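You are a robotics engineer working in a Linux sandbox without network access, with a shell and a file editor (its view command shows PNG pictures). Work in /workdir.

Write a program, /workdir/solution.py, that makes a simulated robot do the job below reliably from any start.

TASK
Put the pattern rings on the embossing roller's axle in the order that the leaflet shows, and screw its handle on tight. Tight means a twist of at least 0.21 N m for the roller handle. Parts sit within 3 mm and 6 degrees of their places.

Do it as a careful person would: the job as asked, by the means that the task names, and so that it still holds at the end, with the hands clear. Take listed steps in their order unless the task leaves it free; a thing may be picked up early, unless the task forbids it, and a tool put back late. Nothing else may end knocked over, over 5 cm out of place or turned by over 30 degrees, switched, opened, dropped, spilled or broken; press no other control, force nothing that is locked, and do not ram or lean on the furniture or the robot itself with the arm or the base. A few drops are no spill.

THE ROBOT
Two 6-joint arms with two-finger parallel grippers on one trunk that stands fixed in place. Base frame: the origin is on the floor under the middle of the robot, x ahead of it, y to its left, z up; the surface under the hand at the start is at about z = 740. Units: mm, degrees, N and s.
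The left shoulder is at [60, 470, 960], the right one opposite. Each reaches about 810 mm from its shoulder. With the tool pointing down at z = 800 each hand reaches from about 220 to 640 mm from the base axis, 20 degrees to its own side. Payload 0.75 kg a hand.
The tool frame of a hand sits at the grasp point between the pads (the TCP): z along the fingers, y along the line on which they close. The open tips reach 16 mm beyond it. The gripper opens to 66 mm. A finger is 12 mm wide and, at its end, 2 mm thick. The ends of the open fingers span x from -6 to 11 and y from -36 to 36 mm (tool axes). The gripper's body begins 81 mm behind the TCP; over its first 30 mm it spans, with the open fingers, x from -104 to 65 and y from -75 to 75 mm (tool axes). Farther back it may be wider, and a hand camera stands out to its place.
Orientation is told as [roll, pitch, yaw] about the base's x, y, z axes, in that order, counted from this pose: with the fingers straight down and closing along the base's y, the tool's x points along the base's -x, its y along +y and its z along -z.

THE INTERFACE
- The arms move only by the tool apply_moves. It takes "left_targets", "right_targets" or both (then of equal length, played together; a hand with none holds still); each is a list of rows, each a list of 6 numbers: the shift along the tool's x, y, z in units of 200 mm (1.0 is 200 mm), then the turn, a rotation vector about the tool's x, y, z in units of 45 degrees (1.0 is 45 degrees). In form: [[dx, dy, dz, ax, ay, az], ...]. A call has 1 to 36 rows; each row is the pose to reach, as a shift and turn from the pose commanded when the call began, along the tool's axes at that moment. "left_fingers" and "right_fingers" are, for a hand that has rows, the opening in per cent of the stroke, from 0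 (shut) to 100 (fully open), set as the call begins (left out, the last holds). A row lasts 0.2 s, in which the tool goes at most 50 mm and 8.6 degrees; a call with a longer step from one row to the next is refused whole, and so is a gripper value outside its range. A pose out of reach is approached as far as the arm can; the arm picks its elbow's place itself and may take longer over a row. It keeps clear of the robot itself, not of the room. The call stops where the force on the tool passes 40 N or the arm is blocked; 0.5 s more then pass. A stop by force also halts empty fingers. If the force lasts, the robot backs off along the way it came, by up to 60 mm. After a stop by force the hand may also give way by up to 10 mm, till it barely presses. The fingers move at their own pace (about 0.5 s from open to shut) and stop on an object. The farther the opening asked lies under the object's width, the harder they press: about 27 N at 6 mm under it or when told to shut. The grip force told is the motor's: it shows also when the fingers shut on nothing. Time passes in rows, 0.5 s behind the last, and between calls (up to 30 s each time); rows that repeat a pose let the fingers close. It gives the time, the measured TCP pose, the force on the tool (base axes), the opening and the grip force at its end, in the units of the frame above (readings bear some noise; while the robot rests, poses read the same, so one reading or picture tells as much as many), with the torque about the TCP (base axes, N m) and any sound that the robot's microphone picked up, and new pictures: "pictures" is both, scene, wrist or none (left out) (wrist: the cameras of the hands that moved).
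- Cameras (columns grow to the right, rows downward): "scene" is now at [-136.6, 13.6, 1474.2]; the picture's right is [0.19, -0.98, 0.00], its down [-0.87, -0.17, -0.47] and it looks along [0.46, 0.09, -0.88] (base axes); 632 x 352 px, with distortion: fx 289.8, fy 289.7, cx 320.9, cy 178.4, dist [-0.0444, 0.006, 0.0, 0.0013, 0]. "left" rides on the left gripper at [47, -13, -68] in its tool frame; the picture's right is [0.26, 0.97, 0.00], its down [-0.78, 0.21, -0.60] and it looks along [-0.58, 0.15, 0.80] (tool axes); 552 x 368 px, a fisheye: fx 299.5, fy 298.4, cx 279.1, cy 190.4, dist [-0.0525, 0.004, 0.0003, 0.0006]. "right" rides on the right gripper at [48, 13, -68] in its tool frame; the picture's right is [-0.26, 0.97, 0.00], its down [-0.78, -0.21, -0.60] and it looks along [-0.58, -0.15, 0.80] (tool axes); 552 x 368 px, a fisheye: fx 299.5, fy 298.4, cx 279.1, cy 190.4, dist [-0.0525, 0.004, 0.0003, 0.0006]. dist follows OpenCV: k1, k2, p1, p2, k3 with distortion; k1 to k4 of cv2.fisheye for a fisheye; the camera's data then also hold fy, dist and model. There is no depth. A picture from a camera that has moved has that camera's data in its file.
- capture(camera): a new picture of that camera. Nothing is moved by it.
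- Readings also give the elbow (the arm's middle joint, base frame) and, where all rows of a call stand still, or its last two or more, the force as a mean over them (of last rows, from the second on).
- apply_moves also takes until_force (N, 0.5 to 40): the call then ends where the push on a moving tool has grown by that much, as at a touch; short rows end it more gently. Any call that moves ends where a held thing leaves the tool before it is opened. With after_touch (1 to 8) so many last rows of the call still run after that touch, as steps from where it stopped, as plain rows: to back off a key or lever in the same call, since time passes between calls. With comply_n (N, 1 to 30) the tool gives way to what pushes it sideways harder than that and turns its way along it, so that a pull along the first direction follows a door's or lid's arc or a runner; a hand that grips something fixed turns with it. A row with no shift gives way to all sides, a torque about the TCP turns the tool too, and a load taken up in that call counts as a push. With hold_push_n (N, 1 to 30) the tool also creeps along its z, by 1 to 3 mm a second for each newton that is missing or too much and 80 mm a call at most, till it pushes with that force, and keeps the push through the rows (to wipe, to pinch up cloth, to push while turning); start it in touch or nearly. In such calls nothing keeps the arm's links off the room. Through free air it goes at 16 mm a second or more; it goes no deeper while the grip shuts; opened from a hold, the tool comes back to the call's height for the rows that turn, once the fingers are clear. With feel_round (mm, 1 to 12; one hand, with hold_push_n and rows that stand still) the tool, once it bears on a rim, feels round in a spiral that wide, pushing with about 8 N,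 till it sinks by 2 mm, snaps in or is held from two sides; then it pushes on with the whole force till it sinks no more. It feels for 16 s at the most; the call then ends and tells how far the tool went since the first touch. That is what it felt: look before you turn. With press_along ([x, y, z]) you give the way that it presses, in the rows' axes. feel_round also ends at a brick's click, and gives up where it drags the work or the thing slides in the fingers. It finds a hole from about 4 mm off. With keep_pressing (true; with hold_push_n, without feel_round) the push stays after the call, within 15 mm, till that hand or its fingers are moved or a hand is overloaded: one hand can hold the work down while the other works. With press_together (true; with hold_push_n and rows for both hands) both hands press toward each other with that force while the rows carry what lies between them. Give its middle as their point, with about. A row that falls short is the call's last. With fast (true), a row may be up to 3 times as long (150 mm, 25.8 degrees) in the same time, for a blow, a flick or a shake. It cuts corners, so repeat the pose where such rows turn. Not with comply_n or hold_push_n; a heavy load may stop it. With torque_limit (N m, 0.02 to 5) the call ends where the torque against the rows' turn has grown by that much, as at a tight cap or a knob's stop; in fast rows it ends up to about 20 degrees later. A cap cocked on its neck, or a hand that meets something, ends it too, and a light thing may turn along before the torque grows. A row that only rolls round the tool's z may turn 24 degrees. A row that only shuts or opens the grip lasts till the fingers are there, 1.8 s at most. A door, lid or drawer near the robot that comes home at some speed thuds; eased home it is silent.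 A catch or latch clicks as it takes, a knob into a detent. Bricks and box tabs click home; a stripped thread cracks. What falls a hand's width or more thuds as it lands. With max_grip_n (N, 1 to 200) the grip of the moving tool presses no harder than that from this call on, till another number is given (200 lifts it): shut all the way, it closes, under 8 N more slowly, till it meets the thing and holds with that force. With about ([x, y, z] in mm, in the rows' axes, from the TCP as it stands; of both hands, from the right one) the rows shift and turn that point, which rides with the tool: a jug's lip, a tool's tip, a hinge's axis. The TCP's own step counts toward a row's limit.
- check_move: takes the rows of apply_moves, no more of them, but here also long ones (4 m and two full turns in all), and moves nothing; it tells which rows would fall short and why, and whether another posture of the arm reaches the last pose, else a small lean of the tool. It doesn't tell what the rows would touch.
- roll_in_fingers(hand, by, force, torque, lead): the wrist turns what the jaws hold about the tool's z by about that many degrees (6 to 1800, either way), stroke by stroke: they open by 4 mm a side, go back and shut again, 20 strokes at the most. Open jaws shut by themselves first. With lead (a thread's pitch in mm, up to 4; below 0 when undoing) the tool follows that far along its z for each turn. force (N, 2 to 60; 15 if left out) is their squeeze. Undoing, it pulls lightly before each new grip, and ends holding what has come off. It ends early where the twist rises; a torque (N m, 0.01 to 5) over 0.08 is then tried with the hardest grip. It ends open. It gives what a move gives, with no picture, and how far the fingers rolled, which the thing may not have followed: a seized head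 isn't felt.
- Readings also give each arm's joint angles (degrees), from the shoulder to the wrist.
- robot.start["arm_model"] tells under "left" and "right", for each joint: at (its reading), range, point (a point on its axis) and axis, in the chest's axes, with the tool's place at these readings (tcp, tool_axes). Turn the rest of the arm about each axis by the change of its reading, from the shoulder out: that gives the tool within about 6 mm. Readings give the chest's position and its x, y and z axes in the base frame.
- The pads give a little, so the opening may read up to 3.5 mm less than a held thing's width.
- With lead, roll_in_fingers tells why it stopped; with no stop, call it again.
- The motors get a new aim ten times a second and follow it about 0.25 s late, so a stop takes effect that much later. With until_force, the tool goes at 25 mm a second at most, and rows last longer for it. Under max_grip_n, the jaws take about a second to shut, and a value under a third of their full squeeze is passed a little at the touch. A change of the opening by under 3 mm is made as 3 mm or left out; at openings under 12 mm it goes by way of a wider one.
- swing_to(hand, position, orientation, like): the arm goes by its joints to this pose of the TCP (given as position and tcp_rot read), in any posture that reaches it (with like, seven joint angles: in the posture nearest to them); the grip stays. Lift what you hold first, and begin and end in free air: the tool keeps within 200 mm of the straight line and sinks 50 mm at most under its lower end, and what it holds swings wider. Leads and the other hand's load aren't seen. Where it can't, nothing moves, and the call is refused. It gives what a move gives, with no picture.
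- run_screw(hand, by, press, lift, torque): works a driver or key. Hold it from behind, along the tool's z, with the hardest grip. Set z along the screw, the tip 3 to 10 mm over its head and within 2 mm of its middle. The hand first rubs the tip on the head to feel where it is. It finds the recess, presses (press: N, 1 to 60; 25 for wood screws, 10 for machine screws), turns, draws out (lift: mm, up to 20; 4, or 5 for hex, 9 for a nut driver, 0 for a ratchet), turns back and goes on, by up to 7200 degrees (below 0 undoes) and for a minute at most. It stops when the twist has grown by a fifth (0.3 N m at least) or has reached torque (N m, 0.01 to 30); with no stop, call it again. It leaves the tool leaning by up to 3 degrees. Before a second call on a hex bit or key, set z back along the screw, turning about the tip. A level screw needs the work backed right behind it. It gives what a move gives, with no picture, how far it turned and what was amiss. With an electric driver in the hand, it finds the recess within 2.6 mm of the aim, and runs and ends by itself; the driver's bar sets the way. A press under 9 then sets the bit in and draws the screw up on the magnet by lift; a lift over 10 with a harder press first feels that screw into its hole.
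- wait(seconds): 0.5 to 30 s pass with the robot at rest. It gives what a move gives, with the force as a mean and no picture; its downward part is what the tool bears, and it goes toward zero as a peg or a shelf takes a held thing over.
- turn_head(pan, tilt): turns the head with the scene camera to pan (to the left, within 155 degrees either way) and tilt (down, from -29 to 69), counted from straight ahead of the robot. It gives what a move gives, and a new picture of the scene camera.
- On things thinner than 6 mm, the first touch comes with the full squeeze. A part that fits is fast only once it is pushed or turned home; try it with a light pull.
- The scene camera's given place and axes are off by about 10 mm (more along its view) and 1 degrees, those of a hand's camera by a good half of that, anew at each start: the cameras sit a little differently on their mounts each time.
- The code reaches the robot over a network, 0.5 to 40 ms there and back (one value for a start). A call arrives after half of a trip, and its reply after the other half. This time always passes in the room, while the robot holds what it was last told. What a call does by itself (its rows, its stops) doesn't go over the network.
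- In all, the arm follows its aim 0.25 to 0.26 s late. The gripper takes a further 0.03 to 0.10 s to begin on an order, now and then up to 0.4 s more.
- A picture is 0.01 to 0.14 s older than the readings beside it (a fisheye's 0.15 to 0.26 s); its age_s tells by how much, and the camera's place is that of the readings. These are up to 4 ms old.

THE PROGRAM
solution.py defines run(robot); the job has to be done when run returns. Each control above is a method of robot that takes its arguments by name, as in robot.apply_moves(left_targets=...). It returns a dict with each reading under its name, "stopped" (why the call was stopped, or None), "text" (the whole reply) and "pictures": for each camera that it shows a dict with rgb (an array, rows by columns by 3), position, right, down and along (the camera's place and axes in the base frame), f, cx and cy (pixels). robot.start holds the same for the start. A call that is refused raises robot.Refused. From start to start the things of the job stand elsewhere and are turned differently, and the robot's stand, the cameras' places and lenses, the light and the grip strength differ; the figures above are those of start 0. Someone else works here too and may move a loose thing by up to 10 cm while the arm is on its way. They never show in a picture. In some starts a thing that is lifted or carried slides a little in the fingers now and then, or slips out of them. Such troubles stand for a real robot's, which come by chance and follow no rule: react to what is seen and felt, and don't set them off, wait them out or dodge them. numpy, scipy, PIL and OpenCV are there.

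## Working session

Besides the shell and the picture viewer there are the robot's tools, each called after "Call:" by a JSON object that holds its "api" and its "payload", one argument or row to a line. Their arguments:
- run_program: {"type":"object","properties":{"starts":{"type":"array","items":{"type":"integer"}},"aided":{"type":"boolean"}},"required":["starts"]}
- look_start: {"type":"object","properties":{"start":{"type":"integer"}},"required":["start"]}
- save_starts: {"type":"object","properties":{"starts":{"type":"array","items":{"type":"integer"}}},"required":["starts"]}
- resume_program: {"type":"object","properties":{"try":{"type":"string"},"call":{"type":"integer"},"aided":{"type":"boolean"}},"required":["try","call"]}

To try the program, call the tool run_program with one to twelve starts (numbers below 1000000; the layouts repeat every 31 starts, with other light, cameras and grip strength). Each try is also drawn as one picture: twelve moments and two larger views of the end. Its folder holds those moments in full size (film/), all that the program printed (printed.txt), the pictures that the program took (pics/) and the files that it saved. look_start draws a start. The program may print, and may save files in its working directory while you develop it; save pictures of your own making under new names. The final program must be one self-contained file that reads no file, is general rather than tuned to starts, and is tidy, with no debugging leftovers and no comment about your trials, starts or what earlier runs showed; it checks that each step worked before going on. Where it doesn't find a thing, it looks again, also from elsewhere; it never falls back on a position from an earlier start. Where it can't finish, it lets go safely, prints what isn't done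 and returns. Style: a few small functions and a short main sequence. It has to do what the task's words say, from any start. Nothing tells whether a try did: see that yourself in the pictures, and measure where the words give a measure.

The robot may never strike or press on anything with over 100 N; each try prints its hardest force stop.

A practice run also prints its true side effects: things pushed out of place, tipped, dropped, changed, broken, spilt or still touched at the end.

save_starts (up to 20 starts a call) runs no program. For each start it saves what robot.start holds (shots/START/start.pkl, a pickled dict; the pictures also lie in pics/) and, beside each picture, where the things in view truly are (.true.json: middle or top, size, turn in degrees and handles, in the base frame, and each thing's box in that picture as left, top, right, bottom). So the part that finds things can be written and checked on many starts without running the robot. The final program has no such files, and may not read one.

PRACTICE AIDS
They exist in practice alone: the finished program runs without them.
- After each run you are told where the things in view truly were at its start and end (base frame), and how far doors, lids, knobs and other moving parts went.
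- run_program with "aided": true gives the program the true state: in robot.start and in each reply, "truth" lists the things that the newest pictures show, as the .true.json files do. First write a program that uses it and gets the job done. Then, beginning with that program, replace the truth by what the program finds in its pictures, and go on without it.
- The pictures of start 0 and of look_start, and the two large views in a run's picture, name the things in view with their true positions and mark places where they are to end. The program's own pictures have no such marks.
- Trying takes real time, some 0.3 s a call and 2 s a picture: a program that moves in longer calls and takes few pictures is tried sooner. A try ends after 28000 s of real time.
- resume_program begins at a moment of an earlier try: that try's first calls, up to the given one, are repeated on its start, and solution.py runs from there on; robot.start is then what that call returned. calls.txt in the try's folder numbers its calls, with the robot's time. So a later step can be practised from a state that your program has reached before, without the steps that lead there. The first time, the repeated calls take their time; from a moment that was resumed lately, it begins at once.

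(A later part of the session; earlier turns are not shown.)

```bash
cd /workdir; cat src/a_geom.py src/b_arm.py
```

```text
"""Stack the pattern rings on the embossing roller's axle and screw its handle on tight.

Lengths are in mm and angles in degrees. A pose is a point and a matrix whose columns are its axes.
"""
from collections import namedtuple
from copy import copy
from itertools import chain, product

import cv2
import numpy as np
from scipy.optimize import least_squares
from scipy.spatial.transform import Rotation

TABLE = 740.0
# Each ring's face radius and height, and the leaflet's order from the collar up.
RINGS = {"grey": (27.85, 9.0), "black": (18.0, 10.0), "yellow": (23.8, 9.0),
         "pink": (23.3, 15.0), "blue": (23.4, 10.0), "green": (23.45, 22.0)}
ORDER = ["grey", "black", "yellow", "pink", "blue", "green", "blue", "pink", "yellow", "black", "grey"]
# Heights of the standing axle's collar and tip.
COLLAR, TIP = TABLE + 62, TABLE + 202
# How far the middle of the handle's square grip is from the mouth of its thread, and its height on the table.
MOUTH, LYING = 35.8, TABLE + 13.5

X, Y, UP = np.eye(3)
DOWNWARD = np.diag([-1.0, 1.0, -1.0])


class Trouble(Exception):
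    """A step that did not work."""


def norm(v):
    return np.linalg.norm(v, axis=-1)


def unit(v):
    return v / (norm(v)[..., None] + 1e-12)


def dot(a, b):
    return np.sum(a * b, axis=-1)


def flip(axes):
    return np.swapaxes(axes, -1, -2)


def spin(vector):
    return Rotation.from_rotvec(vector, degrees=True).as_matrix()


def spin_of(axes):
    return Rotation.from_matrix(axes).as_rotvec(degrees=True)


def euler(order, *angles):
    angles = np.stack(np.broadcast_arrays(*angles), -1)
    matrices = Rotation.from_euler(order, angles.reshape(-1, len(order)), degrees=True).as_matrix()
    return matrices.reshape(*angles.shape[:-1], 3, 3)


def bearing(v):
    return np.degrees(np.arctan2(v[..., 1], v[..., 0]))


def level(heading):
    return euler("Z", heading) @ X


def leaning(heading, lean, roll=0.0):
    """Tool axes with the fingers leaning from straight down toward the heading."""
    return euler("ZYX", heading, -lean, roll) @ DOWNWARD


def combinations(*choices):
    return [column.ravel() for column in np.meshgrid(*choices)]


def at_height(point, z):
    return np.array([point[0], point[1], z])
# ---------------------------------------------------------------- the arms

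class Arm:
    """One arm, moved in true coordinates: its calibration and its joints' friction are allowed for."""

    UPPER, FORE, HAND = np.array([60.0, 0.0, 300.0]), 300.0, 199.7
    FLANGE = np.array([[0.0, 0.0, 1.0], [0.0, 1.0, 0.0], [-1.0, 0.0, 0.0]])
    # Likely size of the errors: base shift and tilt, joint zeros, camera shift and turn.
    SPREAD = np.array([8, 8, 3, 0.5, 0.5, 1.2, 0.8, 0.8, 2.5, 2.5, 2.5, 5, 5, 5, 0.4, 0.4, 0.4])
    # Changes of the joint angles that are too small to ask for, and the largest angles that may be asked for.
    FINEST, HIGHEST = np.array([[0.03, 0.03, 0.04, 0.12, 0.1, 0.15], [174, 69.8, 177, 174, 125, 174]])

    def __init__(self, robot, side):
        self.robot, self.side, self.sign = robot, side, 1 if side == "right" else -1
        self.shoulder = np.add(robot.start["chest position"], robot.start["arm_model"][side]["point"][1])
        self.errors = np.zeros(len(self.SPREAD))
        self.trim = np.zeros(6)
        self.mount = None
        self.read(robot.start)
        self.command = self.joints.copy()

    def forward(self, joints):
        """The tool's pose as the robot reads it at these joint angles."""
        q = np.moveaxis(joints, -1, 0)
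        upper = euler("ZY", self.sign * q[0], q[1])
        fore = euler("ZY", self.sign * q[0], q[1] + q[2] - 90)
        hand = fore @ euler("XYX", self.sign * q[3], q[4], self.sign * q[5])
        return self.shoulder + upper @ self.UPPER + fore @ X * self.FORE + hand @ X * self.HAND, hand @ self.FLANGE

    def inverse(self, point, axes, straightest=1.0):
        """Joint angles for a pose as the robot reads it; where that is too far, the arm stops short."""
        wrist = point - self.HAND * axes[..., 2] - self.shoulder
        upper, crook = norm(self.UPPER), np.arctan2(self.UPPER[0], self.UPPER[2])
        cosine = (dot(wrist, wrist) - upper ** 2 - self.FORE ** 2) / (2 * upper * self.FORE)
        bend, lift = np.arccos(np.clip(cosine, -1, straightest)), np.arctan2(norm(wrist[..., :2]), wrist[..., 2])
        q2, q3 = np.degrees([lift - np.arctan2(np.sin(bend), upper / self.FORE + np.cos(bend)) - crook, bend + crook])
        hand = flip(euler("ZY", bearing(wrist), q2 + q3 - 90)) @ axes @ self.FLANGE.T
        q4 = np.degrees(np.arctan2(self.bent * hand[..., 1, 0], -self.bent * hand[..., 2, 0]))
        rest = euler("X", -q4) @ hand
        q5, q6 = np.degrees(np.arctan2([-rest[..., 2, 0], -rest[..., 1, 2]], [rest[..., 0, 0], rest[..., 1, 1]]))
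        return np.stack([self.sign * bearing(wrist), q2, q3, self.sign * q4, q5, self.sign * q6], -1)

    def tool(self, joints=None, errors=None):
        """The tool's true pose."""
        errors = self.errors if errors is None else errors
        point, axes = self.forward((self.joints if joints is None else joints) + errors[5:11])
        tilt, foot = spin([*errors[3:5], 0]), at_height(self.shoulder, TABLE)
        return (point - foot) @ tilt.T + foot + errors[:3], tilt @ axes

    def camera(self, joints=None, errors=None):
        """The hand camera's true pose."""
        errors = self.errors if errors is None else errors
        point, axes = self.tool(joints, errors)
        return point + axes @ (self.mount[0] + errors[11:14]), axes @ self.mount[1] @ spin(errors[14:])

    def solve(self, point, axes):
        """The joint readings at which the tool truly has this pose."""
        tilt, foot = spin([*self.errors[3:5], 0]), at_height(self.shoulder, TABLE)
        return self.inverse((point - foot - self.errors[:3]) @ tilt + foot, tilt.T @ axes, 0.965) - self.errors[5:11]

    def reaches(self, paths):
        """Whether the joints stay in range along paths of readings; all but the first two poses may be too far."""
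        elbow, wrist = (paths[..., joint] + self.errors[5 + joint] for joint in (2, 4))
        return (np.all(abs(paths) < (170, 70, 165, 140, 110, 166), (0, -1)) & np.all(elbow[:2] > 29, 0)
                & np.all(abs(wrist) > 13, 0) & np.all(abs(np.diff(paths, axis=0)) < 90, (0, -1)))

    def read(self, reply):
        self.reply = reply
        self.width = reply[self.side + "_gripper_width"]
        self.told = (np.array(reply[self.side + "_position"], float),
                     euler("xyz", *reply[self.side + "_tcp_rot"]) @ DOWNWARD)
        rough = np.delete(reply[self.side + "_joint angles"], 2)
        self.bent = 1 if rough[4] > 0 else -1
        fine = self.inverse(*self.told)
        self.joints = fine if abs(fine - rough).max() < 1 else rough

    def swing(self, joints):
        """Command joint angles outright. Rows count from the commanded pose, which the readings do not tell."""
        command = joints + self.lag(joints, 0)
        point, axes = self.forward(command)
        angles = Rotation.from_matrix(axes @ DOWNWARD).as_euler("xyz", degrees=True)
        self.read(self.robot.swing_to(hand=self.side, position=point.tolist(), orientation=angles.tolist(),
                                      like=np.insert(command, 2, 0).tolist()))
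        self.command = command
        if self.reply["stopped"]:
            self.command = self.joints.copy()
            raise Trouble(f"the {self.side} hand was stopped: {self.reply['stopped']}")

    def rows(self, commands):
        (p0, a0), (points, axes) = self.forward(self.command), self.forward(np.array(commands))
        return {self.side + "_targets": np.c_[(points - p0) @ a0 / 200, spin_of(a0.T @ axes) / 45].tolist()}

    def meets_body(self, point, axes):
        """Whether the robot's own body is in the way down to this pose."""
        path = [self.solve(point + rise * UP, axes) for rise in (240, -4)]
        return "body" in self.robot.check_move(**self.rows(path))["text"]

    def send(self, commands, **options):
        """Play joint commands as rows. Tells why they were stopped, if they were."""
        rows = []
        for last, q in zip([self.command, *commands], commands):
            (p0, p1), (a0, a1) = self.forward(np.array([last, q]))
            parts = 1 + int(max(norm(p1 - p0) / 46, norm(spin_of(a0.T @ a1)) / 8, abs(q - last).max() / 12))
            rows += list(np.linspace(last, q, parts + 1)[1:])
        for first in range(0, len(rows), 36):
            batch = rows[first:first + 36]
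            self.read(self.robot.apply_moves(**self.rows(batch), **options))
            stopped = self.reply["stopped"] or ("out of reach" if "out of reach" in self.reply["text"] else None)
            self.command = self.joints.copy() if stopped else batch[-1]
            if stopped:
                return stopped
        return None

    def lag(self, q, way):
        """How far the command must lead joints that turn this way, against their load and friction."""
        load = 0.0191 * (euler("Y", q[1]) @ self.UPPER)[0] + 3.45 * np.sin(np.radians(q[1] + q[2])) + 0.2
        sag = np.array([0, -0.05 - 0.16 * load, -0.47, 0, -0.1, 0])
        return sag + self.trim + way * np.array([0.12, 0.23 + 0.078 * load, 0.4, 0.1, 0.14, 0.1])

    def follow(self, path, **options):
        """Pass through joint readings, leading each joint by its lag. The miss is made up for in the next move."""
        self.trim *= 0.85 * np.exp(-norm(self.forward(path[-1])[0] - self.told[0]) / 80)
        at, way, commands = self.joints, np.zeros(6), [self.command]
        for q in path:
            moves = abs(q - at) > self.FINEST
            way, at = np.where(moves, np.sign(q - at), way), np.where(moves, q, at)
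            commands.append(np.where(moves, np.minimum(q + self.lag(q, way), self.HIGHEST), commands[-1]))
        stopped = self.send(commands[1:] + commands[-1:], **options)
        if not stopped:
            self.trim += 0.85 * np.clip(at - self.joints, -0.6, 0.6) * abs(way)
        return stopped

    def line(self, point, axes, step):
        """Joint readings along the straight way to a pose, slowing toward its end."""
        p0, a0 = self.tool()
        turn = spin_of(a0.T @ axes)
        count = int(max(norm(point - p0) / step, norm(turn) / 6) * 1.2) + 1
        shares = np.linspace(0, 1, count + 1)[1:]
        shares = np.minimum(1.2 * shares, 1 - 0.4 * (1 - shares))
        return [self.solve(p0 + share * (point - p0), a0 @ spin(share * turn)) for share in shares]

    def move(self, point, axes=None, step=35, within=None, tries=8, **options):
        """Go straight to a pose, and on request correct until the tool is within so many mm of it."""
        axes = self.tool()[1] if axes is None else axes
        change = self.solve(point, axes) - self.joints
        if abs(change[5]) > 120:
            self.move((point + self.tool()[0]) / 2, self.tool(self.joints + change / 2)[1])
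        for _ in range(tries):
            stopped = self.follow(self.line(point, axes, step), **options)
            if stopped:
                raise Trouble(f"the {self.side} hand was stopped: {stopped}")
            now = self.tool()
            if within is None or max(norm(now[0] - point), norm(spin_of(now[1].T @ axes))) < within:
                return

    def bend_over(self, point, axes):
        """Swing to a pose in the arm's plane at which the wrist is bent the other way."""
        for joints in np.linspace(self.joints, self.solve(point, axes) * (1, 1, 1, 0, -1, 0), 3)[1:]:
            self.swing(joints)

    def fingers(self, opening):
        return {self.side + "_fingers": float(np.clip(opening / 0.66, 0, 100))}

    def grip(self, opening):
        self.send([self.command], **self.fingers(opening))

    def look(self):
        self.send([self.command], pictures="wrist")
        picture = self.reply["pictures"][self.side]
        if self.mount is None:
            place, axes = given_pose(picture)
            self.mount = (place - self.told[0]) @ self.told[1], self.told[1].T @ axes
        return View(picture, *self.camera(), self)
```

```bash
cd /workdir; cat src/c_vision.py src/d_find.py
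```

```text
# ---------------------------------------------------------------- finding outlines in pictures

# Points on a thing's edges: their place and direction, the normals of the two faces that meet there,
# and for a rounded edge or flank how far it stands out to the side.
Shape = namedtuple("Shape", "point along face other bulge")
Match = namedtuple("Match", "point axes quality")


def shape(*parts):
    return Shape(*(np.concatenate(column) for column in zip(*parts)))


def rim(radius, z, face, count=48, bulge=0.0):
    """A circle round the z axis, where a wall meets a face that looks up (1), down (-1) or is not there (0)."""
    out = level(np.arange(count) * 360 / count)
    return out * radius + z * UP, np.cross(UP, out), out, np.tile(face * UP, (count, 1)), np.full(count, bulge)


def edge(start, end, face, other, count=8, bulge=0.0):
    points = np.linspace(start, end, 2 * count + 1)[1::2]
    return (points, *(np.tile(v, (count, 1)) for v in (unit(np.subtract(end, start)), face, other)),
            np.full(count, bulge))


def flanks(radius, low, high, count=8):
    return shape(*(edge(low * UP, high * UP, UP, UP, count, side * radius) for side in (-1, 1)))


def ring_shape(kind, count=64):
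    """A ring, from the middle of its top. The black one is rounded, so its edges show only against the background."""
    (radius, height), bulges = RINGS[kind], (-1.8, 1.8) if kind == "black" else (0,)
    rims = [rim(radius - abs(bulge), z - face * abs(bulge), face, count, bulge)
            for (z, face), bulge in product(((0, 1), (-height, -1)), bulges)]
    return shape(*rims, rim(6.5, 0, 0, count // 3))


def given_pose(picture):
    axes = np.array([picture["right"], picture["down"], picture["along"]], float).T
    return np.array(picture["position"], float), Rotation.from_matrix(axes).as_matrix()


class View:
    """A picture, with the pose of its camera and the arm that carried it."""

    def __init__(self, picture, place, axes, arm=None):
        self.picture, self.place, self.axes, self.arm = picture, place, axes, arm
        self.joints = arm.joints.copy() if arm else None
        self.rgb = cv2.GaussianBlur(picture["rgb"].astype(np.float32), (0, 0), 0.6)

    def pixels(self, points):
        lens, k = self.picture, self.picture["dist"]
        x, y, z = np.moveaxis((points - self.place) @ self.axes, -1, 0)
        r = np.sqrt(x * x + y * y) + 1e-9
        if lens["model"] == "fisheye":
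            t, terms = np.arctan2(r, z), [k[3], k[2], k[1], k[0], 1]
        else:
            t, terms = r / np.maximum(z, r / 3), [k[1], k[0], 1]
        gain = t * np.polyval(terms, t * t) / r
        return np.stack([lens["f"] * gain * x + lens["cx"], lens["fy"] * gain * y + lens["cy"]], -1)

    def holds(self, pixels, margin=2):
        return np.all((pixels > margin) & (pixels < np.array(self.rgb.shape[1::-1]) - 1 - margin), axis=-1)

    def sees(self, point, margin=10):
        return self.holds(self.pixels(point), margin)

    def sample(self, pixels, image=None):
        return cv2.remap(self.rgb if image is None else image, pixels.astype(np.float32), None, cv2.INTER_LINEAR,
                         borderMode=cv2.BORDER_REPLICATE)

    def outline(self, form, points, axes):
        """Pixels, their normals and whether they show, for a shape set at each of several poses."""
        eye = ((self.place - points)[:, None] @ axes) - form.point
        sight, out = unit(eye), form.bulge[:, None] * unit(np.cross(form.along, eye))
        shows = np.where(form.bulge == 0, np.maximum(dot(sight, form.face), dot(sight, form.other)) > 0.12,
                         np.minimum(dot(out, form.face), dot(out, form.other)) > -0.01)
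        back = flip(axes)
        places = points[:, None] + (form.point + out) @ back
        pixels = self.pixels(places)
        normals = unit(self.pixels(places + 0.2 * form.along @ back) - pixels)[..., ::-1] * [1, -1]
        return pixels, normals, shows

    def grain(self, blur):
        """The direction of the edges at each pixel, as a doubled angle, strong and weak edges counting alike."""
        image = np.log(self.rgb + 25)
        image = cv2.GaussianBlur(image + 1.5 * (image - image.mean(2, keepdims=True)), (0, 0), max(0.3, 0.6 * blur))
        slope = (np.gradient(image, axis=1) + 1j * np.gradient(image, axis=0)) * max(1, 0.7 * blur)
        grain = (slope ** 2).sum(2) / ((abs(slope) ** 2).sum(2) + 0.04 ** 2)
        return cv2.GaussianBlur(np.dstack([grain.real, grain.imag]).astype(np.float32), (0, 0), max(0.5, 0.5 * blur))

    def scores(self, form, points, axes=np.eye(3), step=2.0):
        """How well the picture's edges run along a shape at each of many places, about a step apart."""
        scores, seen = np.zeros(len(points)), np.flatnonzero(self.sees(points, 0))
        axes = np.broadcast_to(axes, (len(points), 3, 3))
        if len(seen):
            grain = self.grain(step * self.picture["f"] / np.median(norm(points[seen] - self.place)))
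            for batch in np.array_split(seen, 1 + len(seen) // 3000):
                pixels, normals, shows = self.outline(form, points[batch], axes[batch])
                doubled = np.stack([normals[..., 0] ** 2 - normals[..., 1] ** 2, 2 * normals.prod(-1)], -1)
                inside = shows & self.holds(pixels)
                total = np.sum(dot(self.sample(pixels, grain), doubled) * inside, 1)
                scores[batch] = total / np.maximum(inside.sum(1), 0.7 * shows.sum(1) + 1e-9)
        return scores

    def edges(self, pixels, normals, reach):
        """How far along each normal the nearest good edge lies, and how much it counts."""
        steps, rows = np.arange(-reach - 1, reach + 1.1, 0.5), np.arange(len(pixels))
        lines = pixels[:, None] + steps[:, None] * normals[:, None]
        colours = np.mean([self.sample(lines + d * normals[:, None, ::-1] * [1, -1]) for d in (-1.5, 0, 1.5)], 0)
        change = (colours[:, 2:] - colours[:, :-2]) / (colours.mean((1, 2), keepdims=True) + 25)
        slope = np.sqrt(np.sum(change ** 2 + 4 * (change - change.mean(2, keepdims=True)) ** 2, 2))
        before, middle, after, steps = slope[:, :-2], slope[:, 1:-1], slope[:, 2:], steps[2:-2]
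        peak = (middle >= before) & (middle >= after)
        best = rows, np.argmax(peak * np.minimum(middle, 0.1 + 0.2 * middle) * np.exp(-0.5 * (steps / reach) ** 2), 1)
        a, b, c = before[best], middle[best], after[best]
        shift = steps[best[1]] + 0.25 * np.clip((a - c) / (a - 2 * b + c - 1e-9), -2, 2)
        return shift, peak[best] * b ** 2 / (b ** 2 + 0.035 ** 2)

    def fit(self, form, point, axes, spread, reaches=(4, 3, 2, 2)):
        """Snap a shape to the picture's edges. Spread: how far it may shift along and turn about its own axes."""
        spread, change = np.array(spread, float), np.zeros(6)
        for reach in reaches:
            trials = change + 0.05 * np.eye(7, 6, -1)
            pixels, normals, shows = self.outline(form, point + trials[:, :3] @ axes.T, axes @ spin(trials[:, 3:]))
            rates = dot(pixels[1:] - pixels[0], normals[0]).T / 0.05
            shifts, strengths = self.edges(pixels[0], normals[0], reach)
            used, step = shows[0] & self.holds(pixels[0], reach + 1), np.zeros(6)
            for scale in np.maximum(0.7, reach / np.array([1, 2, 3, 3])):
                weights = used * strengths / (1 + ((shifts - rates @ step) / scale) ** 2)
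                step = np.linalg.solve((rates.T * weights) @ rates + np.diag(spread ** -2),
                                       rates.T @ (weights * shifts) - change / spread ** 2)
            change += step
        quality = weights.sum() / max(used.sum(), 0.7 * shows[0].sum(), 1)
        return Match(point + axes @ change[:3], axes @ spin(change[3:]), quality)

    def ray_to(self, point, z):
        """Where the line of sight through a point comes to a height."""
        return self.place + (point - self.place) * (z - self.place[2]) / (point[2] - self.place[2])


def grid(centre, half, step, axes=np.eye(3)):
    counts = (np.array(half) / step).astype(int)
    return centre + step * np.array(list(product(*(range(-n, n + 1) for n in counts))), float) @ axes.T


def peaks(points, scores, apart, least, most=30):
    """The best scoring points that lie apart from each other."""
    found, scores = [], scores.copy()
    while len(found) < most and scores.max() > least:
        found.append(points[scores.argmax()])
        scores[norm(points - found[-1]) < apart] = 0
    return found
# ---------------------------------------------------------------- the things in a picture

# A ring's colour against the table: log of red over green, of blue over green, and of brightness.
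TINTS = {"grey": (0.0, 0.03, -0.32), "black": (0.01, 0.03, -0.95), "yellow": (0.12, -0.76, -0.33),
         "pink": (0.34, 0.12, -0.16), "blue": (-0.32, 0.31, -0.35), "green": (-0.35, -0.22, -0.32)}
FIELD = grid(np.array([480, 0, LYING]), (320, 520, 0), 3.5)
FINGERS = shape(*(edge(np.multiply(a, (1, side, 1)), np.multiply(b, (1, side, 1)), X, -UP, 10)
                  for side in (-1, 1) for a, b in (((-1.3, 33, 15.6), (8.6, 33, 15.6)),
                                                   ((-1.3, 33, 15.6), (-8.5, 35, -4)),
                                                   ((8.6, 34.5, 15.6), (12.1, 44.4, -4)))))


def colours_round(view, point, radii, axes=np.eye(3)):
    around = level(np.arange(0, 360, 15.0)) @ axes.T
    return view.sample(view.pixels(point + np.array(radii)[:, None, None] * around)).reshape(-1, 3)


def ring_colour(view, top, radius):
    """Which of the rings' colours a disc has, if any. A wide dark disc is a grey ring in shadow."""
    body = np.median(colours_round(view, top, radius * np.array([0.55, 0.7, 0.8])), 0)
    white = np.percentile(colours_round(view, top, radius * np.array([1.5, 1.9])), 70, axis=0)
    red, green, blue = np.log((body + 10) / (white + 10))
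    gaps = {kind: norm(np.subtract((red - green, blue - green, (red + green + blue) / 3), tint) * (1, 1, 0.4))
            for kind, tint in TINTS.items() if kind != "black" or radius < 26}
    return min(gaps, key=gaps.get) if min(gaps.values()) < 0.3 else None


def has_hole(view, top):
    hole, body = (colours_round(view, top, radii).mean(1) for radii in ((1, 3, 5), (11, 14)))
    return np.percentile(hole, 10) < 0.85 * np.median(body)


def rings_near(view, kind, near, half):
    """The tops of the rings of this colour that lie on the table within so many mm of a place."""
    step = max(1.0, norm(near - view.place) / 250, half / 70)
    places = grid(at_height(near, TABLE + RINGS[kind][1]), (half, half, 0), step)
    for place in peaks(places, view.scores(ring_shape(kind, 32), places, step=step), 12, 0.35, 3 + half // 20):
        ring = view.fit(ring_shape(kind), place, np.eye(3), (20, 20, 20, 1.5, 1.5, 0.01))
        distance = norm(ring.point - view.place)
        if (ring.quality > np.interp(distance, (120, 250), (0.33, 0.55)) + 0.13 * (kind == "black")
                and 0.85 < norm(view.ray_to(ring.point, place[2]) - view.place) / distance < 1.12
                and ring_colour(view, ring.point, RINGS[kind][0]) == kind
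                and (kind == "black" or has_hole(view, ring.point))):
            yield ring.point


def rings_in(view):
    """Colour and top of each ring that shows on the table."""
    sight = FIELD - view.place
    places = FIELD[(-sight[:, 2] > 0.4 * norm(sight))]
    radii = (18, 24, 28)
    scores = np.array([view.scores(shape(rim(radius, 0, 1, 18)), places, step=3.5) for radius in radii])
    found = []
    for place in peaks(places, scores.max(0), 25, 0.45):
        kind = ring_colour(view, place, radii[scores[:, norm(places - place).argmin()].argmax()])
        top = next(rings_near(view, kind, place, 10), None) if kind else None
        if top is not None:
            found.append((kind, top))
    return found


def ring_at(view, kind, top, axes, half):
    """A ring off the table, within so many mm of where it should be along these axes, or None."""
    places = grid(top, half, 1.0, axes)
    near = places[view.scores(ring_shape(kind, 32), places, step=1.5).argmax()]
    ring = view.fit(ring_shape(kind), near, axes, (*np.array(half) / 3, 8, 8, 0.01), (12, 8, 5, 3, 2, 2))
    return ring if ring.quality > 0.35 else None


def grasp_point_in(views):
    """The grasp point in the hand camera's frame, from its open fingers, which stay dark in all the views."""
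    picture = dict(views[0].picture, rgb=np.percentile([view.picture["rgb"] for view in views], 75, axis=0))
    view = View(picture, *views[0].arm.mount)
    places = grid(np.zeros(3), (15, 15, 18), 1.5)
    near = places[view.scores(FINGERS, places, step=1.5).argmax()]
    fingers = view.fit(FINGERS, near, np.eye(3), (9, 9, 9, 0.01, 0.01, 0.01), (8, 5, 3, 2, 2))
    return (fingers.point - view.place) @ view.axes if fingers.quality > 0.5 else None


def handle_shape():
    """The handle, from the middle of its square grip; z points away from the ferrule."""
    parts = [rim(14, -MOUTH, -1, 36), flanks(14, -MOUTH, -21, 8), rim(14, -20, 0, 36)]
    for turn, rounding in product((0, 90, 180, 270), (-3, 3)):
        face, other = level(turn), level(turn + 90)
        corner = 9.6 * (face + other) + 15 * UP
        parts += [edge(corner - 31 * UP, corner, face, other, 10, rounding),
                  edge(corner, corner - 19.2 * other, face, UP, 8, rounding)]
    return shape(*parts)


HANDLE = handle_shape()
FERRULE = shape(flanks(14, -31, -20, 10), rim(14, -20, 0), rim(14, -MOUTH, -1), rim(4, -MOUTH, -1, 12))


def lying(heading):
    """Axes of the handle on the table with its ferrule toward the heading."""
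    return euler("ZY", heading, -91.6)


def purple(views, points):
    """How purple these points are in most of the views."""
    shades = []
    for view in views:
        white, inside = np.percentile(view.rgb, 85, axis=(0, 1)), view.sees(points, 2)
        columns, rows = np.round(view.pixels(points).T * inside).astype(int)
        red, green, blue = np.log((view.rgb[rows, columns] + 10) / (white + 10)).T
        shades.append(inside * np.clip(np.minimum(red, blue) - green, 0, 0.2))
    return np.sort(shades, 0)[-4:].mean(0)


def handle_in(views, places, likely=np.zeros(3)):
    """The handle, if it lies at one of these places. In doubt it is taken to point the likely way."""
    best, least, shades = None, 0.55, purple(views, places)
    for peak, heading in product(peaks(places, shades, 45, 0.05, 4), (0, 90, 180, 270)):
        place = np.average(places, 0, shades * (shades > 0.05) * (norm(places - peak) < 45))
        near = sorted(views, key=lambda view: -purple([view], place[None])[0] / norm(view.place - place))[:4]
        for step, half, turns in ((3, 15, np.arange(-40, 41, 10)), (1, 3, np.arange(-6, 7, 2))):
            spots = grid(place, (half, half, 0), step)
            spots, headings = np.repeat(spots, len(turns), 0), np.tile(heading + turns, len(spots))
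            scores = np.mean([view.scores(HANDLE, spots, lying(headings), 0.7 * step) for view in near], 0)
            scores += purple(near, spots - 6 * level(headings)) - purple(near, spots + 30 * level(headings))
            scores -= 0.06 * level(headings) @ likely
            place, heading = spots[scores.argmax()], headings[scores.argmax()]
        if scores.max() > least:
            best, least = near[0].fit(HANDLE, place, lying(heading), (0.3, 3, 3, 4, 0.3, 0.3)), scores.max()
    return best


def handle_at(view, point, axes):
    """The handle close to the camera, where it may have slid or tipped between the pads, or None."""
    places, tips = grid(point, (7, 0, 9), 1.0, axes), axes @ euler("Y", np.arange(-15, 16, 3))
    scores = np.array([view.scores(FERRULE, places, tipped, 0.7) for tipped in tips])
    tipped, place = np.unravel_index(scores.argmax(), scores.shape)
    handle = view.fit(FERRULE, places[place], tips[tipped], (3, 2, 3, 0.3, 3, 0.01), (6, 4, 3, 2, 2))
    return handle if handle.quality > 0.4 else None


def seated(view, seat):
    """Whether the standing handle is down at this point, going by where its purple grip begins."""
    near_side = seat + 14 * level(bearing(view.place - seat) + np.arange(-30, 31, 10))
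    return purple([view], near_side + (MOUTH - 16) * UP).mean() > 0.05


def bare_axle(stacked):
    return shape(flanks(4, -11, -1, 10), flanks(6, max(stacked - TIP, -45) - 4, -15, 10))


def axle_in(views, near, form):
    """The axle's tip, where the bearings in which the views see it cross; None if none sees it."""
    sides, offsets = [], []
    for view in views:
        axes = euler("Z", bearing(near - view.place))
        places = grid(near, (0, 6, 0), 0.25, axes)
        tip = view.fit(form, places[view.scores(form, places, step=0.4).argmax()], axes,
                       (0.1, 3, 0.1, 0.3, 0.1, 0.01), (3, 2, 2))
        if tip.quality > 0.4:
            sides.append(axes[:, 1])
            offsets.append((tip.point - near) @ axes[:, 1])
    return near + np.linalg.lstsq(sides, offsets, rcond=0.15)[0] if sides else None


def best_place(views, form, places):
    """Where a standing thing's outline agrees best with all the views."""
    scores = sum(view.scores(form, places, step=2.5) for view in views)
    return places[scores.argmax()] if scores.max() > 1.8 + np.median(scores) else None
```

```bash
cd /workdir; cat src/e_world.py src/f_bench.py
```

```text
# ---------------------------------------------------------------- where things are, and how far the arms are off

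class Thing:
    """A part at a known height; its place on the table is worked out from sightings."""

    def __init__(self, kind, point, axes=np.eye(3)):
        self.kind, self.point, self.axes = kind, np.array(point, float), axes


# A thing (or, with None, the arm's own grasp point) as seen in a hand camera's frame, and how sure its range is.
Sighting = namedtuple("Sighting", "arm joints thing seen doubt")


def sighting(view, thing, point):
    seen = (point - view.place) @ view.axes
    return Sighting(view.arm, view.joints, thing, seen, 0.5 + seen @ seen / 5000)


def misses(arm, errors, joints, points, seen, doubts):
    """By how many standard errors sightings miss their things, across and along the line of sight."""
    places, axes = arm.camera(joints, errors)
    points = np.where(np.isnan(points), arm.tool(joints, errors)[0], points)
    expected, ranges = np.einsum("ni,nij->nj", points - places, axes), norm(seen)
    across = (unit(expected) - unit(seen)) * (ranges / (0.2 + ranges / 1000))[:, None]
    return np.c_[across, (norm(expected) - ranges) / doubts]


def adjust(arms, sightings):
    """Find the arms' errors and the things' places that fit all sightings best."""
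    things = list(dict.fromkeys(s.thing for s in sightings if s.thing))
    guesses, size = np.array([thing.point for thing in things]), len(Arm.SPREAD)
    groups = [[(s.joints, things.index(s.thing) if s.thing else -1, s.seen, s.doubt) for s in sightings if s.arm is arm]
              for arm in arms]
    groups = [[np.array(column) for column in zip(*group)] for group in groups]

    def unpack(x):
        shifts = x[len(arms) * size:].reshape(-1, 2) * 20
        return x[:len(arms) * size].reshape(-1, size) * Arm.SPREAD, guesses + np.pad(shifts, ((0, 0), (0, 1)))

    def residuals(x):
        errors, points = unpack(x)
        points = np.r_[points, np.full((1, 3), np.nan)]
        gaps = np.concatenate([misses(arm, own, group[0], points[group[1]], *group[2:])
                               for arm, own, group in zip(arms, errors, groups) if group])
        return np.r_[(gaps / (1 + dot(gaps, gaps)[:, None] / 4) ** 0.35).ravel(), x]

    start = np.r_[np.ravel([arm.errors / Arm.SPREAD for arm in arms]), np.zeros(2 * len(things))]
    errors, points = unpack(least_squares(residuals, start, method="lm", ftol=1e-4).x)
    for arm, own in zip(arms, errors):
        arm.errors = own
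    for thing, point in zip(things, points):
        thing.point = point


def pair_up(view, found, rings):
    """Sightings of known rings among those found in a view that may be some degrees off."""
    pairs = [(ring, view.place + view.axes @ seen) for kind, seen in found for ring in rings if ring.kind == kind]
    if not pairs:
        return []
    known, seen = (unit(np.array(points) - view.place) for points in zip(*((r.point, top) for r, top in pairs)))
    turns = np.cross(seen, known)
    gaps = np.degrees(norm(seen + np.cross(turns[:, None], seen) - known))
    gaps = gaps[np.argmax(np.exp(-(gaps / 2.5) ** 2).sum(1) - (np.degrees(norm(turns)) / 8) ** 2)]
    return [sighting(view, ring, top) for (ring, top), gap in zip(pairs, gaps) if gap < 3]


def gather(finds, kinds):
    """Group what calibrated views found into rings with their sightings, keeping those seen most often."""
    groups = {}
    for view, kind, seen in sorted(finds, key=lambda find: norm(find[2])):
        point = view.place + view.axes @ seen
        top = view.ray_to(point, TABLE + RINGS[kind][1])
        ring = next((r for r in groups if r.kind == kind and norm(r.point - top) < 20), Thing(kind, top))
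        groups.setdefault(ring, []).append(sighting(view, ring, point))
    ranked = sorted(groups, key=lambda ring: -len(groups[ring]))
    return {ring: groups[ring] for kind in RINGS for ring in [r for r in ranked if r.kind == kind][:kinds.count(kind)]}


def finds_in(views):
    return [(view, kind, (top - view.place) @ view.axes) for view in views for kind, top in rings_in(view)]


def calibrate(arms, scene, views):
    """Calibrate the arms on the rings and on their own fingers. Gives the rings."""
    rings = [Thing(kind, scene.ray_to(top, TABLE + RINGS[kind][1])) for kind, top in rings_in(scene)]
    finds, fingers = finds_in(views), []
    for arm in arms:
        seen = grasp_point_in([view for view in views if view.arm is arm])
        if seen is None:
            raise Trouble(f"the {arm.side} fingers do not show in their camera")
        fingers.append(Sighting(arm, arm.joints, None, seen, 0.5))
    paired = [seen for view in views for seen in pair_up(view, [find[1:] for find in finds if find[0] is view], rings)]
    if len(paired) < 8:
        raise Trouble("too few rings show on the table")
    for _ in range(4):
        adjust(arms, fingers + paired)
        for view in views:
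            view.place, view.axes = view.arm.camera(view.joints)
        rings = list(dict.fromkeys(seen.thing for seen in paired))
        paired = sum(gather(finds, ORDER).values(), [])
    return rings
# ---------------------------------------------------------------- the table, and the way round what is on it

# Poses from which the right hand looks over the table (point; heading, lean, roll); the left hand mirrors them.
SURVEY = [((260, -350, 1030), (130, -15, -30)), ((220, -90, 1030), (80, -10, -15)),
          ((260, -30, 1030), (-55, -10, 5)), ((340, 10, 1040), (-20, 25, 10)),
          ((460, -200, 1030), (-5, -25, 20)), ((400, -320, 1060), (70, 25, 20))]
PARKED, HIGH = np.array([300, -400, 1050]), TIP + 58
# The upper front edge of the robot's own stand, and a corner of the block that holds the axle, from its foot.
STAND, HOLDER = np.array([180, 0, 830]), np.array([31, 31, 44])
ROD = flanks(6, -125, -10, 10)
# The leaflet's sloping front, from the middle of its foot.
SHEET = np.array([[0, -210, 0], [0, 210, 0], [134, 210, 265], [134, -210, 265]], float)
LEAFLET = shape(*(edge(start, end, -X, UP, 30) for start, end in zip(SHEET, np.roll(SHEET, 1, 0))))


def park(arm):
    travel(arm, PARKED * (1, arm.sign, 1), leaning(16 * arm.sign, 0), **arm.fingers(66))


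def travel(arm, point, axes, **options):
    """Go to a pose by way of the air above the axle."""
    here = arm.tool()[0]
    if norm((point - here)[:2]) > 15 or norm(spin_of(arm.tool()[1].T @ axes)) > 10:
        if here[2] < HIGH - 15:
            arm.move(at_height(here, HIGH))
        if point[2] < HIGH - 15:
            arm.move(at_height(point, HIGH), axes, **options)
    arm.move(point, axes, **options)


def balls_of(arm, joints, gap):
    """Centres and radii of balls that cover the hand and the forearm."""
    finger = [(0, 14, 1.5), (8, 14, 1.5), (-2, 5, 3.5), (7, 5, 3.5), (-3, -7, 6), (7, -7, 6), (0, -28, 12), (0, -58, 18)]
    balls = [(x, side * (gap / 2 + radius), z, radius) for side in (-1, 1) for x, z, radius in finger]
    balls += [(x, y, -98, 20) for x in (-17, 17) for y in (-57, -28, 0, 28, 57)]
    balls += [(50, 13 * arm.sign, -80, 18), (-84, 0, -122, 26), (-50, 0, -130, 26)]
    balls = np.array(balls + [(0, 0, z, 42) for z in (-130, -165, -200)])
    point, axes = arm.tool(joints)
    centres = point[..., None, :] + balls[:, :3] @ flip(axes)
    elbow = arm.shoulder + euler("ZY", arm.sign * joints[..., 0], joints[..., 1]) @ arm.UPPER
    forearm = np.linspace(centres[..., -1, :], elbow, 8, axis=-2)
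    return np.concatenate([centres, forearm], -2), np.r_[balls[:, 3], np.full(8, 38)]


class Bench:
    """What is known of the table: the loose parts, the axle with its stack of rings, and the leaflet."""

    def __init__(self, robot):
        self.robot, self.arms = robot, [Arm(robot, "left"), Arm(robot, "right")]
        self.parts, self.stack, self.axle, self.leaflet = [], [], None, None
        self.tips, self.held, self.mounted = {}, None, False

    @property
    def stacked(self):
        return COLLAR + sum(RINGS[kind][1] for kind in self.stack)

    @property
    def nearest(self):
        return min(self.arms, key=lambda arm: norm(arm.shoulder - self.axle))

    def use(self, arm):
        for other in self.arms:
            if other is not arm and norm(other.tool()[0] - PARKED * (1, other.sign, 1)) > 30:
                park(other)
        return arm

    def look_round(self, attempt):
        """Views of the whole table from both hands, turned a little differently at each attempt."""
        views, turn = [], (0, 20, -20)[attempt % 3]
        for arm in self.arms:
            for point, (heading, lean, roll) in SURVEY:
                axes = leaning((heading + turn) * arm.sign, lean, roll * arm.sign)
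                travel(self.use(arm), np.multiply(point, (1, arm.sign, 1)), axes, **arm.fingers(66))
                views.append(arm.look())
        return views

    def survey(self, attempt):
        """Calibrate the arms and find everything."""
        for arm in self.arms:
            park(arm)
            arm.swing(arm.joints)
        picture = self.robot.turn_head(pan=(0, 10, -10)[attempt % 3], tilt=52)["pictures"]["scene"]
        views = self.look_round(attempt)
        self.parts = calibrate(self.arms, View(picture, *given_pose(picture)), views)
        self.note_handle(views)
        self.axle = best_place(views, ROD, grid(np.array([480, 0, TIP]), (200, 300, 0), 2.5))
        if self.axle is None:
            raise Trouble("the axle does not show")
        self.leaflet = best_place(views, LEAFLET, grid(at_height(self.axle, TABLE) + 170 * X, (100, 150, 0), 2.5))
        if self.leaflet is None:
            raise Trouble("the leaflet does not show")

    def note_handle(self, views):
        handle = handle_in(views, FIELD)
        if handle:
            self.parts.append(Thing("handle", handle.point, handle.axes))

    def search(self, attempt):
        """Find the loose parts anew."""
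        views = self.look_round(attempt)
        self.parts = list(gather(finds_in(views), ORDER[len(self.stack):]))
        self.note_handle(views)
        self.mounted = purple(views, self.axle[None] + 28 * UP)[0] > 0.06

    def axle_views(self, arm, back, lean):
        for turn in (35, -35, 0):
            heading = bearing(self.axle - arm.shoulder) + turn
            travel(self.use(arm), at_height(self.axle - back * level(heading), HIGH - 12), leaning(heading, lean))
            yield arm.look()

    def stack_views(self, arm):
        return self.axle_views(arm, 75, 25)

    def tip(self, arm):
        """The axle's tip as this arm sees it from several sides."""
        if arm not in self.tips:
            tip = axle_in(list(self.axle_views(arm, 35, 35)), self.axle, bare_axle(self.stacked))
            if tip is None:
                raise Trouble("the axle's tip does not show")
            self.tips[arm] = tip
        return self.tips[arm]

    def posts(self, but):
        """Upright cylinders (x, y, radius, top) round everything but one part."""
        radius = 28 if self.stack else 17
        posts = [(*self.axle[:2], radius, self.stacked), (*self.axle[:2], 7, TIP)]
        posts += [(*(self.axle + 40 * side * Y)[:2], 14, TABLE + 8) for side in (-1, 1)]
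        for part in self.parts:
            if part is not but and part.kind == "handle":
                posts += [(*(part.point + z * part.axes[:, 2])[:2], 18, TABLE + 28) for z in (-24, -9, 6)]
            elif part is not but:
                posts.append((*part.point[:2], RINGS[part.kind][0], part.point[2]))
        return np.array(posts)

    def gaps(self, points, but):
        """How far points are from the nearest thing."""
        x, y, z = np.moveaxis(points - self.leaflet, -1, 0)
        gaps = [np.max([0.45 * z - 0.89 * x, abs(y) - 210, 0.22 * z + 0.98 * (x - 193)], 0),
                norm((points - STAND)[..., ::2].clip(0)),
                norm((abs(points - at_height(self.axle, TABLE)) - HOLDER).clip(0))]
        for x, y, radius, top in self.posts(but):
            gaps.append(np.hypot((norm(points[..., :2] - (x, y)) - radius).clip(0), (points[..., 2] - top).clip(0)))
        return np.min(gaps, 0)

    def room(self, arm, points, axes, gap, but):
        """How much room the hand has at each pose and on its way up from there, before things or the end of its reach."""
        paths = arm.solve(np.array([points + rise * UP for rise in (0, 45, 110, 190, 240)]), axes)
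        rooms, reached = np.full(points.shape[:-1], -np.inf), arm.reaches(paths)
        if reached.any():
            centres, radii = balls_of(arm, paths[:4, reached], gap)
            table = np.where(radii > 15, centres[..., 2] - TABLE, np.inf)
            rooms[reached] = np.min(np.minimum(self.gaps(centres, but), table) - radii, (0, 2))
        return np.minimum(rooms, 5 * (70.8 - paths[0, ..., 1]))

    def free_spots(self, but):
        """The places on the table, in front of the axle and near both arms, that are farthest from other things."""
        spots = grid(at_height(self.axle - 120 * X, TABLE) * (1, 0, 1), (80, 240, 0), 10)
        stretch = np.array([norm((spots - arm.shoulder)[:, :2]) - (540 if arm is self.nearest else 620) for arm in self.arms])
        scores = np.minimum(self.gaps(spots, but), 75) - 0.5 * stretch.clip(0).sum(0)
        return peaks(spots, scores + 0.05 * np.minimum(norm(spots - self.axle), 300), 30, 40, 5)
```

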